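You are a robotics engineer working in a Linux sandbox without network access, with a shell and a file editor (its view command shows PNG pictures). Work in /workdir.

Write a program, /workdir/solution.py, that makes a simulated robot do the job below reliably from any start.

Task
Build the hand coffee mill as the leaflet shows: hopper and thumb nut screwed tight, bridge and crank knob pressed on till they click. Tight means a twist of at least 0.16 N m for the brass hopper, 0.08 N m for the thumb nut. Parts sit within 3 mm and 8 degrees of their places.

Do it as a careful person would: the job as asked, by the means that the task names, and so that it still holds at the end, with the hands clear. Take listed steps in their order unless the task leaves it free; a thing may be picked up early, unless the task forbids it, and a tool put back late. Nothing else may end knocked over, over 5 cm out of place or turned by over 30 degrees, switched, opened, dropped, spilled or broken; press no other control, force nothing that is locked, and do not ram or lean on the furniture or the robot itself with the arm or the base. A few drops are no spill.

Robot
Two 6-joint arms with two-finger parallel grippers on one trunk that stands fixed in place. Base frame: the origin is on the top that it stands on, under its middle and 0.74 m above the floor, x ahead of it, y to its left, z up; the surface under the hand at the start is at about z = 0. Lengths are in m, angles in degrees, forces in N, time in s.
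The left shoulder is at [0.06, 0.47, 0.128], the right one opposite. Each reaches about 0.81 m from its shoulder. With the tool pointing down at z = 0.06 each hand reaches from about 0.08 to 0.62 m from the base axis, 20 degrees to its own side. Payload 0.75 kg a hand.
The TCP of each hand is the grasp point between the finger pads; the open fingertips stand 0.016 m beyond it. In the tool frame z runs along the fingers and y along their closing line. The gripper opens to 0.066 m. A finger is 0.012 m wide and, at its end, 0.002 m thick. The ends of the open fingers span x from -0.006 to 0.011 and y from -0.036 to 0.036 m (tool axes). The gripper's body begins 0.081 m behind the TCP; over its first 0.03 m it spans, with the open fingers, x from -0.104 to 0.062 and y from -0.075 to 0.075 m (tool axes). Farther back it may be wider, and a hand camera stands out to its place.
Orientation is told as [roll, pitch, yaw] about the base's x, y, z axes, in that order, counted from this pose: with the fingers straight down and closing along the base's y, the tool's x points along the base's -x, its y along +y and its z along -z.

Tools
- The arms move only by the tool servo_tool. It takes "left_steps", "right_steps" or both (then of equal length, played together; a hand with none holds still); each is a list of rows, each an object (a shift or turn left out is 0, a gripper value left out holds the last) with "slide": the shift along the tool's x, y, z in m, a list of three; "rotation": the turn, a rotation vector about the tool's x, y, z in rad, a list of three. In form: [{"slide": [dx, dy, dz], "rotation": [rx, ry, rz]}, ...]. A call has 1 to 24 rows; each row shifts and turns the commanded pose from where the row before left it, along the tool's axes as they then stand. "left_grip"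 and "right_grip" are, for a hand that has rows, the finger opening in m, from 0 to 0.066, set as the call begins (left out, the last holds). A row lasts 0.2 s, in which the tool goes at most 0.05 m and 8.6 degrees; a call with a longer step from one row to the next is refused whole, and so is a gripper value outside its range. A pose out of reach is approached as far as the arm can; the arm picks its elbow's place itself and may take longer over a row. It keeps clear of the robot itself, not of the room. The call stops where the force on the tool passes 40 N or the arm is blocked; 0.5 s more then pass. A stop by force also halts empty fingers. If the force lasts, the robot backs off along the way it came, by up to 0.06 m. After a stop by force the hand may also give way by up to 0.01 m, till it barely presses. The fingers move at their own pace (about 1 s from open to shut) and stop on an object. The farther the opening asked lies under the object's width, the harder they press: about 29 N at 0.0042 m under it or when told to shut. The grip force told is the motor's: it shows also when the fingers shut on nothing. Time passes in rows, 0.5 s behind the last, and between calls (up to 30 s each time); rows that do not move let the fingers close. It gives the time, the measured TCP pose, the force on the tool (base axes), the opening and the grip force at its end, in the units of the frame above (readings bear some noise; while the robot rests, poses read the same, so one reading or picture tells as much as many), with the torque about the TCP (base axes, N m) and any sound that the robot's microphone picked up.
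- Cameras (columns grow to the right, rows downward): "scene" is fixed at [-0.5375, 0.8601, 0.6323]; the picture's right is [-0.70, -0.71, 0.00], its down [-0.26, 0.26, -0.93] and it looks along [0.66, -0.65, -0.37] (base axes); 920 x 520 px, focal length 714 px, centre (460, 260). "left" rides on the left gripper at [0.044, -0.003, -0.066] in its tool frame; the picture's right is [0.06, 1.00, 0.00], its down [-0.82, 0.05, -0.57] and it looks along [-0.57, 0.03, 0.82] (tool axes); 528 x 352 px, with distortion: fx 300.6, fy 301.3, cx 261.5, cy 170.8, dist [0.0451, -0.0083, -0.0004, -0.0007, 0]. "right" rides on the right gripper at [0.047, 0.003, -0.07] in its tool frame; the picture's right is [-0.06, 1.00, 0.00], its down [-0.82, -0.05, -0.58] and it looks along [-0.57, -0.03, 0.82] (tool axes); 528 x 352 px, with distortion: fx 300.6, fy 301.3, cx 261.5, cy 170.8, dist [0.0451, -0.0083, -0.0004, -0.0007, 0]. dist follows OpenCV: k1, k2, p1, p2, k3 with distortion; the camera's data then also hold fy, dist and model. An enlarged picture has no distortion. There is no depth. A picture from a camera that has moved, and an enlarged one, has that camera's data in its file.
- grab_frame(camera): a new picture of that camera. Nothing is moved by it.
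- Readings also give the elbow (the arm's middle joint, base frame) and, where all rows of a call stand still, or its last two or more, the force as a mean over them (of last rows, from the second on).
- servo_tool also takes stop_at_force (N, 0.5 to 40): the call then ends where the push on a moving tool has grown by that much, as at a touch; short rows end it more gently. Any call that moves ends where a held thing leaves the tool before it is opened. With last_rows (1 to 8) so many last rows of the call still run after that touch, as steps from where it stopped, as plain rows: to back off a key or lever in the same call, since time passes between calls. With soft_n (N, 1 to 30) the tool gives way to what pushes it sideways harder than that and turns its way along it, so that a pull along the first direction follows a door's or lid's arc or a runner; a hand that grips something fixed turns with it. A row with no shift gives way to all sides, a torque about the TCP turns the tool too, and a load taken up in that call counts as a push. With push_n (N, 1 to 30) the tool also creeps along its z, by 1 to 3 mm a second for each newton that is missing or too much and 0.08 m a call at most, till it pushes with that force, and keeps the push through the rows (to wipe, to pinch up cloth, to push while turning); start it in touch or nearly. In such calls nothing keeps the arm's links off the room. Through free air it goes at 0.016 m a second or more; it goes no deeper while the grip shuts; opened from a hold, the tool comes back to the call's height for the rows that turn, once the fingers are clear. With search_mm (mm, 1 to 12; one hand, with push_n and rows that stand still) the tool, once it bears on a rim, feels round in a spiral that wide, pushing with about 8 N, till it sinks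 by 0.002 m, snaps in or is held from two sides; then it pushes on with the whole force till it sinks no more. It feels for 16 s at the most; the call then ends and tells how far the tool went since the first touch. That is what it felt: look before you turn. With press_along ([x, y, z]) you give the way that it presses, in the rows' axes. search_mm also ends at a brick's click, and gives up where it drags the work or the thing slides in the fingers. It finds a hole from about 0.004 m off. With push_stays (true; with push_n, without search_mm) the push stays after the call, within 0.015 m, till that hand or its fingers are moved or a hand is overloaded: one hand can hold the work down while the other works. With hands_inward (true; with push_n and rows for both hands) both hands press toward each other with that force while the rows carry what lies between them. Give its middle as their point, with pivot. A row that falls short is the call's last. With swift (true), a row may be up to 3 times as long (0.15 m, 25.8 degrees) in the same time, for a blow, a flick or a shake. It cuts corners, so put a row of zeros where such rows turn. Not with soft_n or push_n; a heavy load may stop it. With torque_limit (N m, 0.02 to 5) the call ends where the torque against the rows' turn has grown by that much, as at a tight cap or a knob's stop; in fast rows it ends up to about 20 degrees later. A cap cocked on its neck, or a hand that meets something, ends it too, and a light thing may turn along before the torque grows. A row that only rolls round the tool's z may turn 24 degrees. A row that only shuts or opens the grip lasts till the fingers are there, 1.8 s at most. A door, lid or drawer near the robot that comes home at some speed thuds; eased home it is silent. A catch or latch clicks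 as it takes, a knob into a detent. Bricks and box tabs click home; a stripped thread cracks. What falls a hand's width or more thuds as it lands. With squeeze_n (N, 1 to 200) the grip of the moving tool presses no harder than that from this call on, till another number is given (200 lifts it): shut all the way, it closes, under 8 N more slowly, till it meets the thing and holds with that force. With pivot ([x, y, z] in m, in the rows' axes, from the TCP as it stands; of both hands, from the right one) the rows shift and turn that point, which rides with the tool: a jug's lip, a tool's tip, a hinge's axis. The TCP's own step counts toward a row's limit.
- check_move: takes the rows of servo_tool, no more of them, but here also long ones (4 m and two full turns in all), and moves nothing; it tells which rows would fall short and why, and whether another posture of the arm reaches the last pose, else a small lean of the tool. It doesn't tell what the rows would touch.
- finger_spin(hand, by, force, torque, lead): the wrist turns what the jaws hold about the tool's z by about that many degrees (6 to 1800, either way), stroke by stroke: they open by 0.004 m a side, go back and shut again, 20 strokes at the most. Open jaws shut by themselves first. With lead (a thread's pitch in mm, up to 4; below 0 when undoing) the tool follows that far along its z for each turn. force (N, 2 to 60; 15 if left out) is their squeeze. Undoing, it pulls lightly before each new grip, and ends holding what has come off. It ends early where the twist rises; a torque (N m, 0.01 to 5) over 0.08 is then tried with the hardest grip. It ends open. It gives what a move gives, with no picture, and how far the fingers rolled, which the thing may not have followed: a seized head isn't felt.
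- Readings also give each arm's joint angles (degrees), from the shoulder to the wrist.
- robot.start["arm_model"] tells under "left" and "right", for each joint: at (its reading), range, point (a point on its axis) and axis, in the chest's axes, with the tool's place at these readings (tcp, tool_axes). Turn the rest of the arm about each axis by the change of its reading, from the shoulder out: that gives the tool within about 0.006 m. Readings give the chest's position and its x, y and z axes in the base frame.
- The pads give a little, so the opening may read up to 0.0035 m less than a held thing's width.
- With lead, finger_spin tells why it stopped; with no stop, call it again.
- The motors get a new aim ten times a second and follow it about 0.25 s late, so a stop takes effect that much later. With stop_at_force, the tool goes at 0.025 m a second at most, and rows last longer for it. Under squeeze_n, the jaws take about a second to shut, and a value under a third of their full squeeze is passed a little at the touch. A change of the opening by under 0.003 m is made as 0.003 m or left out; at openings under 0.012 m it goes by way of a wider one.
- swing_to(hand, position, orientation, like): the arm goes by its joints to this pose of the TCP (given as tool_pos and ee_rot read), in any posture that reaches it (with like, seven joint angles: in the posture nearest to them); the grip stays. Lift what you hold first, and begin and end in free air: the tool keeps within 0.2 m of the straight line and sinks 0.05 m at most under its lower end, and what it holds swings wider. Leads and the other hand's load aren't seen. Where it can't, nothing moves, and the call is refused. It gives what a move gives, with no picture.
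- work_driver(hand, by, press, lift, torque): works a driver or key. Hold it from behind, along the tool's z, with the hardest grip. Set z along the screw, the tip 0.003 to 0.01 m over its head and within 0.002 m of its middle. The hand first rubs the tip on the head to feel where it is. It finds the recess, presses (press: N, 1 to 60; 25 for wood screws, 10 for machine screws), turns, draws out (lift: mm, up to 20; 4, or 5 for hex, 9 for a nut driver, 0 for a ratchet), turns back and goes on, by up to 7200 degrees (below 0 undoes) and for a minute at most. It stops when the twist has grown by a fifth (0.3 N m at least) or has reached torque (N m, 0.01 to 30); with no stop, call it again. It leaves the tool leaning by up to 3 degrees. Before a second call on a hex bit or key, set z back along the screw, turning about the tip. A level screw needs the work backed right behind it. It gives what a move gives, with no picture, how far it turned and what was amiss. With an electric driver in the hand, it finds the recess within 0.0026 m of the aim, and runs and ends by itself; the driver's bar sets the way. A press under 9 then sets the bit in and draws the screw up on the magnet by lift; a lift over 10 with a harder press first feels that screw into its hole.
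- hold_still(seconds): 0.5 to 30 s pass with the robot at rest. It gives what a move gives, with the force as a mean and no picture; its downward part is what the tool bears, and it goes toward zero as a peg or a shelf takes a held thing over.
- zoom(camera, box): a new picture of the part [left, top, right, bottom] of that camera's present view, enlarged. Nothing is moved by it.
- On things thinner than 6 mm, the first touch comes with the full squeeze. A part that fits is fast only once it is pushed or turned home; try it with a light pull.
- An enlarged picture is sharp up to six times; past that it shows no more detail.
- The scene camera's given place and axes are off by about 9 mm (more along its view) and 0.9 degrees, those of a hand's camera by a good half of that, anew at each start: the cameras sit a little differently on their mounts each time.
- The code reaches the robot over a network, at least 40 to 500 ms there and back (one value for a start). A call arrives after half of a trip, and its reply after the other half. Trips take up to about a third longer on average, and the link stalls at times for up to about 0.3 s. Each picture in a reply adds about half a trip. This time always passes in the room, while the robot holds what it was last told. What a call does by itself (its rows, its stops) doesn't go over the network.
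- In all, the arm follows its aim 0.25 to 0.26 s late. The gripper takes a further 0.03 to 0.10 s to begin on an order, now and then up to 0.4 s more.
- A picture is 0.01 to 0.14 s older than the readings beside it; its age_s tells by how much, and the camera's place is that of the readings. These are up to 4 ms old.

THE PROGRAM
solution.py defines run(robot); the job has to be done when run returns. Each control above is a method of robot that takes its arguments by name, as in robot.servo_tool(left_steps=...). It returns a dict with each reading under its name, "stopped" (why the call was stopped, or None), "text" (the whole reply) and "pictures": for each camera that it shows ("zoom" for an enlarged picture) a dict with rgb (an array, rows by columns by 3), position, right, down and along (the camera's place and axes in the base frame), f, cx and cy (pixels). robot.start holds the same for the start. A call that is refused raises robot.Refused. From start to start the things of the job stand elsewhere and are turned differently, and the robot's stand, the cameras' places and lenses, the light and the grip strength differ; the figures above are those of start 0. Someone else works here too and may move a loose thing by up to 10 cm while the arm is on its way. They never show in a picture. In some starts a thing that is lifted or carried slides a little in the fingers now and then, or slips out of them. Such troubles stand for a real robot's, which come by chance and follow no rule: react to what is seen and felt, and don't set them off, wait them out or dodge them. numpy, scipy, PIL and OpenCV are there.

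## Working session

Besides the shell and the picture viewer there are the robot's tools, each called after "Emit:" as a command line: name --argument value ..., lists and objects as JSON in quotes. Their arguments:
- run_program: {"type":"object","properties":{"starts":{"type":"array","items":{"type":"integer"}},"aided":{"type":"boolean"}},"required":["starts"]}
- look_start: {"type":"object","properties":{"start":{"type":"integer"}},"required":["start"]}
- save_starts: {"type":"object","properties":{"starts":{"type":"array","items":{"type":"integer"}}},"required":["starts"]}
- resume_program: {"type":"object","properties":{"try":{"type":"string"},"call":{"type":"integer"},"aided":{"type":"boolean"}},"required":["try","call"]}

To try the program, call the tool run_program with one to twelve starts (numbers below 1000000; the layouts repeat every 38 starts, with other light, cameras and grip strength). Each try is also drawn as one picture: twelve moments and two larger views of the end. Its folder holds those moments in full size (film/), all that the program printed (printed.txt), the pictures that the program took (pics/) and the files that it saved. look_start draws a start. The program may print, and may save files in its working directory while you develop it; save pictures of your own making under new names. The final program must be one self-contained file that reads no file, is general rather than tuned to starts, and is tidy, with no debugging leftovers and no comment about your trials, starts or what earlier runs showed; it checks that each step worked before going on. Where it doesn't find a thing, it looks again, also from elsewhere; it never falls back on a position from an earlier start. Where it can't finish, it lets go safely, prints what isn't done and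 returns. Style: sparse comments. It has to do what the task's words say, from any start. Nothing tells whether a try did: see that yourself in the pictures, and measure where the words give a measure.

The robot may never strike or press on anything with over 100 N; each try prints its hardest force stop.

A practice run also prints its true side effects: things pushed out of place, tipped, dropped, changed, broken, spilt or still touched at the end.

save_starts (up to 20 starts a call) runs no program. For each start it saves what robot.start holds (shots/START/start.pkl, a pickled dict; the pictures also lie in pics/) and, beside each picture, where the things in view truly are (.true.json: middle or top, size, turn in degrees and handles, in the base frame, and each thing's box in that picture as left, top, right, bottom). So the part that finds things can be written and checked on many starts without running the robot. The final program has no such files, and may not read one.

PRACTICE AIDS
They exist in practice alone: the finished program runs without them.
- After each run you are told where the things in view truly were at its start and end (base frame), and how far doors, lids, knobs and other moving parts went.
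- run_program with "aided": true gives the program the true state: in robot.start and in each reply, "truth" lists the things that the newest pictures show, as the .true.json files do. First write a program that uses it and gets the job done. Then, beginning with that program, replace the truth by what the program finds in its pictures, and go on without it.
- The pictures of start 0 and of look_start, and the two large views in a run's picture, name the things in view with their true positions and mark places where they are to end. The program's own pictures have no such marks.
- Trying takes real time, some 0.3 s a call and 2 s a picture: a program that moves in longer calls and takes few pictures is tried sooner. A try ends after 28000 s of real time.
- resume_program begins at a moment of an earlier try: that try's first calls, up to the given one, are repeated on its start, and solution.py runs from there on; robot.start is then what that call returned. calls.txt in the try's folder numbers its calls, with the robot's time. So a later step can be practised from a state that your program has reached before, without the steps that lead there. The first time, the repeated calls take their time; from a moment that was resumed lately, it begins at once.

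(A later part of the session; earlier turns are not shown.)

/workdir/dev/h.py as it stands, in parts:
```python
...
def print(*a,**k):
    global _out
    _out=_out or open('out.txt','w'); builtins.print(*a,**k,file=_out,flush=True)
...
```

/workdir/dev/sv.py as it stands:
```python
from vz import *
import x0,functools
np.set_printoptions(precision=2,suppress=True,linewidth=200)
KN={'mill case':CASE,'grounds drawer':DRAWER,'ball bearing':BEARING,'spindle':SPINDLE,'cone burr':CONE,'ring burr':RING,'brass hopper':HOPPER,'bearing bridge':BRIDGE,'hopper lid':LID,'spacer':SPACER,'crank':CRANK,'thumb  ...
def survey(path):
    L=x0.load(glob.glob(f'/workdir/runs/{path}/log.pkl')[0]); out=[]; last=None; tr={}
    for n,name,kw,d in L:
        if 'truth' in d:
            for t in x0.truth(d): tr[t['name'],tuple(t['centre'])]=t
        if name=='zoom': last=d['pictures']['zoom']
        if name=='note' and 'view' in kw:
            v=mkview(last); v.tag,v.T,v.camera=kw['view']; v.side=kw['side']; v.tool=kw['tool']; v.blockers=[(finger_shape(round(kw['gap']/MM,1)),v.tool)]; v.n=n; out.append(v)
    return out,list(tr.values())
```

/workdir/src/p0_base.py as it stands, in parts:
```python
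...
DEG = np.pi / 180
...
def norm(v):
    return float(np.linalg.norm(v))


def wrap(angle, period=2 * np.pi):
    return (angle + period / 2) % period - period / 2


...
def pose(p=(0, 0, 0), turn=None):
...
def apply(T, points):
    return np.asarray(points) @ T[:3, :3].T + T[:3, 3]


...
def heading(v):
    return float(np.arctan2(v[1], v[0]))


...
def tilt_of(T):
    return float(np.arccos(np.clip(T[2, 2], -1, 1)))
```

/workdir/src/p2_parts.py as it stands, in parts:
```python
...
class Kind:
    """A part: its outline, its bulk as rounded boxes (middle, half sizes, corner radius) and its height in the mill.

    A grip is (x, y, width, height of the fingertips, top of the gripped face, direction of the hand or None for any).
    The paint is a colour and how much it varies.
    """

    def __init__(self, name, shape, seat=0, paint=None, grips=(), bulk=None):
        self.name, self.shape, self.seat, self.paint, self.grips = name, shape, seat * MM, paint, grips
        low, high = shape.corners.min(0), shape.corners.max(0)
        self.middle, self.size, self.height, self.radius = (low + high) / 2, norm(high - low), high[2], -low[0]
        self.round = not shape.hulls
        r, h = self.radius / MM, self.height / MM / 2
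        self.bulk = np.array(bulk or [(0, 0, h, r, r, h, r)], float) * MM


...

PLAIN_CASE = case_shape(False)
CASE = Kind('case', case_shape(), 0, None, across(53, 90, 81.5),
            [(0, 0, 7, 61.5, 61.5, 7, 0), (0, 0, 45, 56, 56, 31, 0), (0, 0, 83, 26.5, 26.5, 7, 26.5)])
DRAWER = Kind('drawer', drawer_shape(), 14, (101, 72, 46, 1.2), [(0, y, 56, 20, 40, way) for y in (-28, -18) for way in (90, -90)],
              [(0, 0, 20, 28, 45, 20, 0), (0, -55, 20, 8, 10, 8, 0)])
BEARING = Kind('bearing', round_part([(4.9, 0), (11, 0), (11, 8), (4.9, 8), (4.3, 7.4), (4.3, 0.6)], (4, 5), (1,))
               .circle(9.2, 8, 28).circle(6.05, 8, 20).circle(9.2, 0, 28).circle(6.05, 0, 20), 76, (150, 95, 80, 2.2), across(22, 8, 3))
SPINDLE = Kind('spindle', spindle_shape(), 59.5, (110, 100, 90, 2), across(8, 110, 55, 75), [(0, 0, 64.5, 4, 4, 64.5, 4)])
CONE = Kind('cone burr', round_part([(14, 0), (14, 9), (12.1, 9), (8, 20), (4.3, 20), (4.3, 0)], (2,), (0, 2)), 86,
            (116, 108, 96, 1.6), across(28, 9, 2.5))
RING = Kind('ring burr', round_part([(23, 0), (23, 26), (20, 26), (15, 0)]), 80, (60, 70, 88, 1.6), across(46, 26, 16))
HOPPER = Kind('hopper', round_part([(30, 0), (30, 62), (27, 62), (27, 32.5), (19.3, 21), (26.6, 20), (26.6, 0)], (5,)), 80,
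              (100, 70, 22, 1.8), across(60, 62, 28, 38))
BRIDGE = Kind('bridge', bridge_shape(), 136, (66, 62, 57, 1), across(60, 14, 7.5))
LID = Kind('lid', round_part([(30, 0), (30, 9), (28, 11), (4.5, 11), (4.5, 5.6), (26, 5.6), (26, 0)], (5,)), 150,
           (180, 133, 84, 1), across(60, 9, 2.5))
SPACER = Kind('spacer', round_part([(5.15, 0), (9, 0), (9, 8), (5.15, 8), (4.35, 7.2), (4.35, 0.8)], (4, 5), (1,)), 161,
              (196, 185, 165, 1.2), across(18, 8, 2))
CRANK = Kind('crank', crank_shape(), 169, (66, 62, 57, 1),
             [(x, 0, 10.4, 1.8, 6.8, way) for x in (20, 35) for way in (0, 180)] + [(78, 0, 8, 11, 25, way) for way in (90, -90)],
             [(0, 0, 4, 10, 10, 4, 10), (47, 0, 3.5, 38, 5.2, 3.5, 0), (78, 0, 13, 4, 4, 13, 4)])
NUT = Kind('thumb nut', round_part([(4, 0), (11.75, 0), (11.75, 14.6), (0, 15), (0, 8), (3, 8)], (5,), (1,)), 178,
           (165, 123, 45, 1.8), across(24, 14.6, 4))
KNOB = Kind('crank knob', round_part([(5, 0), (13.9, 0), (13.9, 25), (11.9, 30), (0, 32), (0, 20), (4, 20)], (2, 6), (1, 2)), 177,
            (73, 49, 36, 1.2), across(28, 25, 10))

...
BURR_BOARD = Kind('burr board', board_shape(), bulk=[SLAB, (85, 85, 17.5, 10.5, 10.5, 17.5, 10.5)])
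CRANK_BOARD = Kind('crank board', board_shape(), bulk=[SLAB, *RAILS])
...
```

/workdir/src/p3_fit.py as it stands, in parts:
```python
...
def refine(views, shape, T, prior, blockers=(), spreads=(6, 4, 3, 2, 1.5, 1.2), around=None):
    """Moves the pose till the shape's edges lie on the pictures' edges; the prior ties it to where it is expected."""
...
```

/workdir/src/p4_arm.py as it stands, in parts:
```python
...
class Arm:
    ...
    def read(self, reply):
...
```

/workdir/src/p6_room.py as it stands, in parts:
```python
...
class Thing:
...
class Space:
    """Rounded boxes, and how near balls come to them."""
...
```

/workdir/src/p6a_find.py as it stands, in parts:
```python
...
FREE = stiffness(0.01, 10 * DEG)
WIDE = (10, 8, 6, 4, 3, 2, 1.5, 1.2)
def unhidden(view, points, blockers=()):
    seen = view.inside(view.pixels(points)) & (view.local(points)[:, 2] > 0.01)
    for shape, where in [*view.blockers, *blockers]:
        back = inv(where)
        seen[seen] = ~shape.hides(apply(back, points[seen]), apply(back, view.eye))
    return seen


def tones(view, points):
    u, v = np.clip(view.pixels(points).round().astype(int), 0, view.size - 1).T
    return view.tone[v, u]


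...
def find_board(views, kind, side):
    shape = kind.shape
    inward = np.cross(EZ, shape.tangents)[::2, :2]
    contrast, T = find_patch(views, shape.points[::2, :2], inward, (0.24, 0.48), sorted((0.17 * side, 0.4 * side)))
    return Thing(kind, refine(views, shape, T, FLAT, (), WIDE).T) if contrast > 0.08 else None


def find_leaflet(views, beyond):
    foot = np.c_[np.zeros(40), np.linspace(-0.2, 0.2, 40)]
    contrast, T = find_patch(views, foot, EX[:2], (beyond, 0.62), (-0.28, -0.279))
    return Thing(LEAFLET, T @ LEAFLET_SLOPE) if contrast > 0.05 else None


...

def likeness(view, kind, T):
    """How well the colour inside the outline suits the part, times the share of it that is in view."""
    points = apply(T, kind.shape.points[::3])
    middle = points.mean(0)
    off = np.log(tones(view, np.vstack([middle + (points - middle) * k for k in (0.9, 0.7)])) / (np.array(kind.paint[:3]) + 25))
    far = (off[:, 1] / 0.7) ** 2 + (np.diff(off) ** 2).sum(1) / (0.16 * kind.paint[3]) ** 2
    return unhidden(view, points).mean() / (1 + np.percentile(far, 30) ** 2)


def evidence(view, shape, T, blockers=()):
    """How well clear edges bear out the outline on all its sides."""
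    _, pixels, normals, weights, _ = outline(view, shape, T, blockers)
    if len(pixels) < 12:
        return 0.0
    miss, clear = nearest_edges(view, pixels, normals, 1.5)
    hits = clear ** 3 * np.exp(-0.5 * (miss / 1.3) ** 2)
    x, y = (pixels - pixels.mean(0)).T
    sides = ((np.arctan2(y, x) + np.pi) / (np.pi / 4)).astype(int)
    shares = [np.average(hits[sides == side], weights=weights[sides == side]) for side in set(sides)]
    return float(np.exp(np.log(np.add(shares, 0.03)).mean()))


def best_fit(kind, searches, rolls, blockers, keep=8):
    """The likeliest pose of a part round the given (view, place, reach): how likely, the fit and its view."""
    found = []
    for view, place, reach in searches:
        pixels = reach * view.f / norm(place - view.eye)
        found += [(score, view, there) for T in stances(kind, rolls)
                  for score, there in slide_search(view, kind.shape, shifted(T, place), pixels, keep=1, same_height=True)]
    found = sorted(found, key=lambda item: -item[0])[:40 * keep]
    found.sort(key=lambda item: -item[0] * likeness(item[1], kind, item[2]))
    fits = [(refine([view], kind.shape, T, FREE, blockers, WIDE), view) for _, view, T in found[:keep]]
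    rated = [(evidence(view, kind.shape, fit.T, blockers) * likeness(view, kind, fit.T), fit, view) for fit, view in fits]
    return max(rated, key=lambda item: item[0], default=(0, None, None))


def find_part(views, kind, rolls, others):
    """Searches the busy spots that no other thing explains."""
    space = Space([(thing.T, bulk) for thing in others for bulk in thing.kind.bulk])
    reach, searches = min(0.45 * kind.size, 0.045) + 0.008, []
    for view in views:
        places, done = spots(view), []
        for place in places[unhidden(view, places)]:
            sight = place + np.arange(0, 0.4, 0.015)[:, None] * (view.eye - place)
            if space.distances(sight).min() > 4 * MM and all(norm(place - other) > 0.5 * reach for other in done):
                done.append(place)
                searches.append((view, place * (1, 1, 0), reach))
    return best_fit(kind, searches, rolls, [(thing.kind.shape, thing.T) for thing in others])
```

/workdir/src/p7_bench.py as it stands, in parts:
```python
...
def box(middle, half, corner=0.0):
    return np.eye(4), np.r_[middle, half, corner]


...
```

View /tmp/a.png

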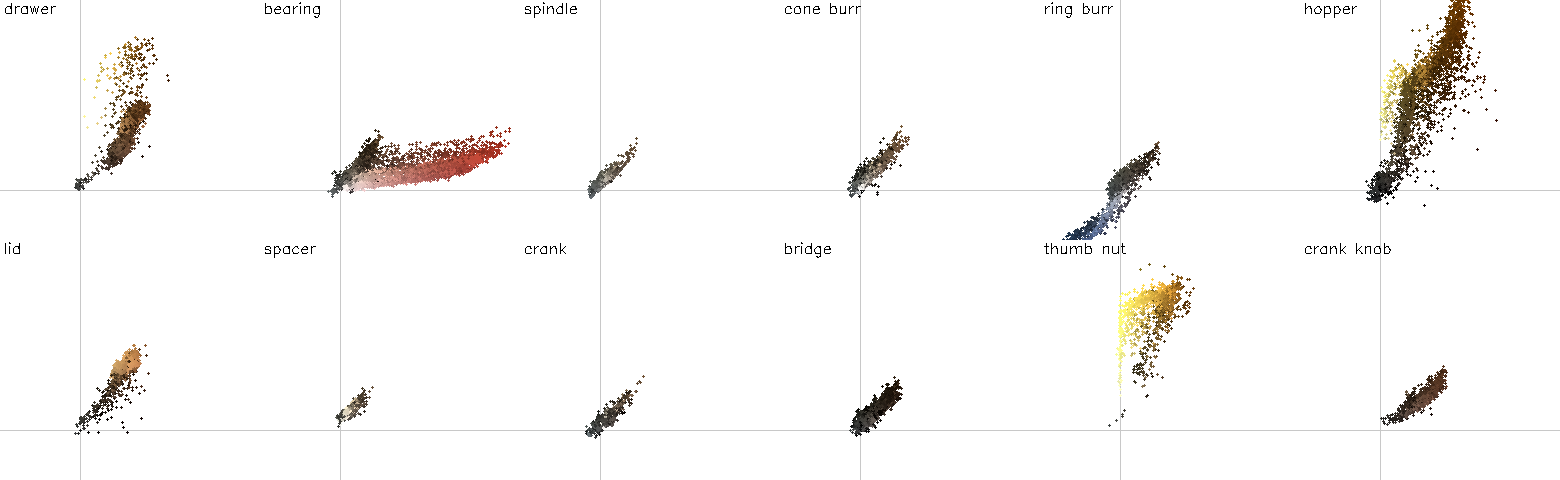

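```bash
cd /workdir; python3 - <<'E'
import re
p='src/p6a_find.py'; s=open(p).read()
a=s.index("def likeness"); b=s.index("def evidence")
s=s[:a]+'''def likeness(view, kind, T):
    """Whether the part's colour shows inside its outline, times the share of it that is in view."""
    points = apply(T, kind.shape.points[::3])
    middle = points.mean(0)
    tone = np.log(tones(view, np.vstack([middle + (points - middle) * k for k in (0.92, 0.72)])))
    share = np.mean(tone @ kind.paint[:3] > kind.paint[3])
    return unhidden(view, points).mean() * min(0.55 + 2.5 * share, 1)


'''+s[b:]
s=s.replace("def best_fit(","def best_fits(").replace("The likeliest pose of a part round the given (view, place, reach): how likely, the fit and its view.","The likeliest poses of a part round the given (view, place, reach), each with its rating.")
a=s.index("    found = sorted(found, key=lambda item: -item[0])[:40"); b=s.index("def find_part")
s=s[:a]+'''    found = sorted(found, key=lambda item: -item[0])[:40 * keep]
    found.sort(key=lambda item: -item[0] * likeness(item[1], kind, item[2]))
    rated, tried = [], []
    for _, view, T in found:
        middle = apply(T, kind.middle)
        if len(tried) < keep * min(len(searches), 3) and sum(norm(middle - other) < 0.03 for other in tried) < keep:
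            tried.append(middle)
            T = refine([view], kind.shape, T, FREE, blockers, WIDE).T
            rated.append((evidence(view, kind.shape, T, blockers) * likeness(view, kind, T), T))
    return sorted(rated, key=lambda item: -item[0])


'''+s[b:]
s=s.replace("def find_part(views, kind, rolls, others):","def find_part(views, kind, rolls, space):").replace("""    space = Space([(thing.T, bulk) for thing in others for bulk in thing.kind.bulk])
""","").replace("return best_fit(kind, searches, rolls, [(thing.kind.shape, thing.T) for thing in others])","return best_fits(kind, searches, rolls, ())")
open(p,'w').write(s)
p='src/p2_parts.py'; s=open(p).read()
for a,b in [("(101, 72, 46, 1.2)","WOOD"),("(150, 95, 80, 2.2)","RED"),("(110, 100, 90, 2)","STEEL"),("(116, 108, 96, 1.6)","STEEL"),("(60, 70, 88, 1.6)","BLUE"),("(100, 70, 22, 1.8)","BRASS"),("(66, 62, 57, 1)","DARK"),("(180, 133, 84, 1)","WOOD"),("(196, 185, 165, 1.2)","LIGHT"),("(165, 123, 45, 1.8)","BRASS"),("(73, 49, 36, 1.2)","DARK")]:
    assert a in s; s=s.replace(a,b)
s=s.replace("PLAIN_CASE = ","""RED, BLUE, BRASS = (1, -2, 1, 0.15), (-1, 0, 1, 0.15), (-1, 2, -1, 0.25)
WOOD, STEEL, DARK, LIGHT = (1, 0, -1, 0.35), (-1, 0, 1, -0.4), (0, -1, 0, -4.7), (0, 1, 0, 5.1)
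PLAIN_CASE = """).replace("The paint is a colour and how much it varies.","The paint is a test of colour: weights for the logarithms of red, green and blue, and the least sum.")
open(p,'w').write(s)
E
cd dev; cat > a40.py <<'E'
from sv import *
import time
LEFT=[DRAWER,HOPPER,RING,CONE,BEARING,BEARING]; RIGHT=[LID,BRIDGE,CRANK,NUT,KNOB,SPACER]
NM={k:n for n,k in KN.items()}
base=[box((0,0,0),(0.06,0.06,1),0.06)]+[box((0.06,y,0),(0.105,0.105,0.022),0.04) for y in (-0.47,0.47)]
for p in sorted(glob.glob('/workdir/runs/039_*'))[int(sys.argv[1])::2]:
    vs,tr=survey(os.path.basename(p)); t0=time.time(); out=p[-7:]
    case=Thing(CASE,[v for v in vs if v.tag=='sight'][-1].T)
    for side,kind,sg,kinds in (('left',BURR_BOARD,1,LEFT),('right',CRANK_BOARD,-1,RIGHT)):
        tiles=[v for v in vs if v.tag=='tile' and v.side==side]
        others=[case]; B=find_board(tiles,kind,sg)
        others.append(find_leaflet(tiles,B.T[0,3]+0.12) if sg<0 else Thing(SPINDLE,B.T@pose((0.085,0.085,0.01))))
        left=list(kinds)
        for rolls,least in (([0],0.62),([0,25,-25,50,90,-90],0.0)):
          for k in list(left):
            ts=[t for t in tr if t['name']==NM[k] and not t.get('done')]
            c=find_part(tiles,k,rolls,Space(base+[(B.T,b) for b in kind.bulk[1:]]+[(t.T,b) for t in others for b in t.kind.bulk]))
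            if not c or c[0][0]<least: continue
            tried=[]
            for s,T in c:
                m=apply(T,k.middle)
                if any(norm(m-o)<0.03 for o in tried): continue
                tried.append(m); t=min(ts,key=lambda t:norm(m-t['centre'])); d=norm(m-t['centre'])
                if d<0.03 or least: break
            left.remove(k); others.append(Thing(k,T)); t['done']=1
            yaw=abs(wrap(heading(T[:3,0])-t['yaw']*DEG))/DEG if not k.round else 0
            out+=f" |{k.name[:4]} {s*100:.0f}"+(f" t{t['tilt']}/{tilt_of(T)/DEG:.0f}" if abs(t['tilt']-tilt_of(T)/DEG)>16 or len(rolls)>1 else '')+(f' OFF {d*1000:.0f}' if d>0.016 else '')+(f' YAW {yaw:.0f}' if yaw>8 else '')+(f' RANK{len(tried)}' if len(tried)>1 else '')
        if left: out+=' MISSING '+str([k.name for k in left])
    print(out,round(time.time()-t0),flush=True)
E
python3 a40.py 0 > /tmp/o0 & python3 a40.py 1 >/tmp/o1; wait; cat /tmp/o0 /tmp/o1
```

```text
_start0 |draw 84 |hopp 70 |ring 84 |cone 84 |bear 96 |bear 95 |lid 82 |brid 72 |thum 64 t90/10 |cran 95 |spac 87 |cran 67 t29/28 13
start17 |draw 77 |hopp 74 |ring 85 |cone 63 OFF 378 |bear 59 t32/33 |bear 10 t0/86 OFF 342 RANK6 |lid 83 |brid 80 |cran 79 OFF 19 |thum 98 |cran 86 |spac 86 11
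start22 |draw 82 |hopp 77 |ring 84 |bear 98 |cone 50 t33/49 |bear 68 t46/54 |lid 82 |brid 77 |cran 85 |thum 100 |cran 95 |spac 83 11
start27 |draw 78 |hopp 68 |ring 86 |cone 92 |bear 99 |bear 98 |lid 71 |brid 78 |cran 73 YAW 176 |thum 99 |cran 77 |spac 92 t90/85 9
start33 |hopp 73 |ring 83 |cone 81 |bear 94 |draw 46 t9/4 RANK3 |bear 14 t90/73 OFF 26 RANK4 |lid 66 |brid 78 |cran 85 OFF 19 |thum 99 |cran 82 |spac 69 t37/5 16
_start6 |draw 81 |hopp 80 |cone 65 OFF 365 |bear 96 |ring 46 t0/12 OFF 18 |bear 10 t0/90 OFF 355 RANK6 |lid 81 |brid 83 |cran 86 |cran 74 |spac 89 |thum 91 t90/91 11
_start1 |draw 83 |hopp 81 |ring 69 |cone 85 |bear 69 t51/62 |bear 64 t40/51 |lid 93 |brid 78 |cran 75 |thum 95 |cran 87 |spac 86 10
start20 |draw 78 |hopp 73 |ring 87 |cone 88 |bear 98 |bear 98 OFF 151 |lid 72 |brid 73 |thum 88 |cran 90 |spac 83 |cran 4 t90/26 OFF 213 YAW 152 RANK10 13
start24 |draw 80 |hopp 78 |cone 84 |bear 98 |bear 95 |ring 87 t22/22 |lid 64 |brid 78 |cran 75 |cran 88 |spac 83 |thum 66 t41/25 11
start32 |draw 78 |hopp 73 |ring 74 |cone 73 |bear 100 |bear 97 |lid 89 |brid 76 |cran 88 |thum 99 |spac 87 |cran 92 t90/90 10
_start5 |draw 80 |hopp 80 |ring 85 |cone 88 |bear 100 |bear 100 t43/4 OFF 144 |lid 72 |brid 82 |cran 71 |thum 99 |spac 84 |cran 48 t90/55 10
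_start9 |draw 80 |hopp 66 |ring 70 |cone 79 |bear 93 |bear 93 |lid 87 |brid 85 |cran 84 |thum 92 |spac 84 |cran 87 t90/90 10
```

```bash
cd /workdir && ls && wc -l src/*.py dev/*.py | tail -80
```

```text
dev
pics
runs
shots
solution.py
src
start0
tab.py
    90 src/p0_base.py
   113 src/p1_shape.py
   129 src/p2_parts.py
   170 src/p3_fit.py
   240 src/p4_arm.py
    70 src/p5_calib.py
   116 src/p6_room.py
   128 src/p6a_find.py
   188 src/p7_bench.py
    14 dev/a1.py
    16 dev/a10.py
    16 dev/a11.py
    18 dev/a12.py
    15 dev/a13.py
    46 dev/a14.py
     9 dev/a15.py
    25 dev/a16.py
    14 dev/a17.py
    30 dev/a18.py
    12 dev/a19.py
     6 dev/a2.py
    28 dev/a20.py
     4 dev/a21.py
    13 dev/a22.py
    21 dev/a23.py
    24 dev/a24.py
    14 dev/a25.py
     6 dev/a26.py
     6 dev/a27.py
    31 dev/a28.py
    18 dev/a29.py
    37 dev/a3.py
     4 dev/a30.py
    18 dev/a31.py
    22 dev/a32.py
     9 dev/a33.py
     8 dev/a34.py
    17 dev/a35.py
    15 dev/a36.py
    16 dev/a37.py
    10 dev/a38.py
    19 dev/a39.py
    23 dev/a4.py
    29 dev/a40.py
    26 dev/a41.py
    12 dev/a42.py
    38 dev/a5.py
     6 dev/a6.py
    44 dev/a7.py
    31 dev/a8.py
    12 dev/a9.py
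     6 dev/build.py
    77 dev/e.py
    58 dev/f.py
    45 dev/h.py
     7 dev/hexshape.py
    18 dev/mont.py
    17 dev/notes.py
    38 dev/s1.py
    38 dev/s2.py
    72 dev/shapes0.py
    13 dev/sv.py
    59 dev/t1.py
    30 dev/t2.py
    31 dev/t3.py
    49 dev/t4.py
     6 dev/t5.py
    27 dev/t6.py
    40 dev/vz.py
    67 dev/x0.py
  2724 total
```

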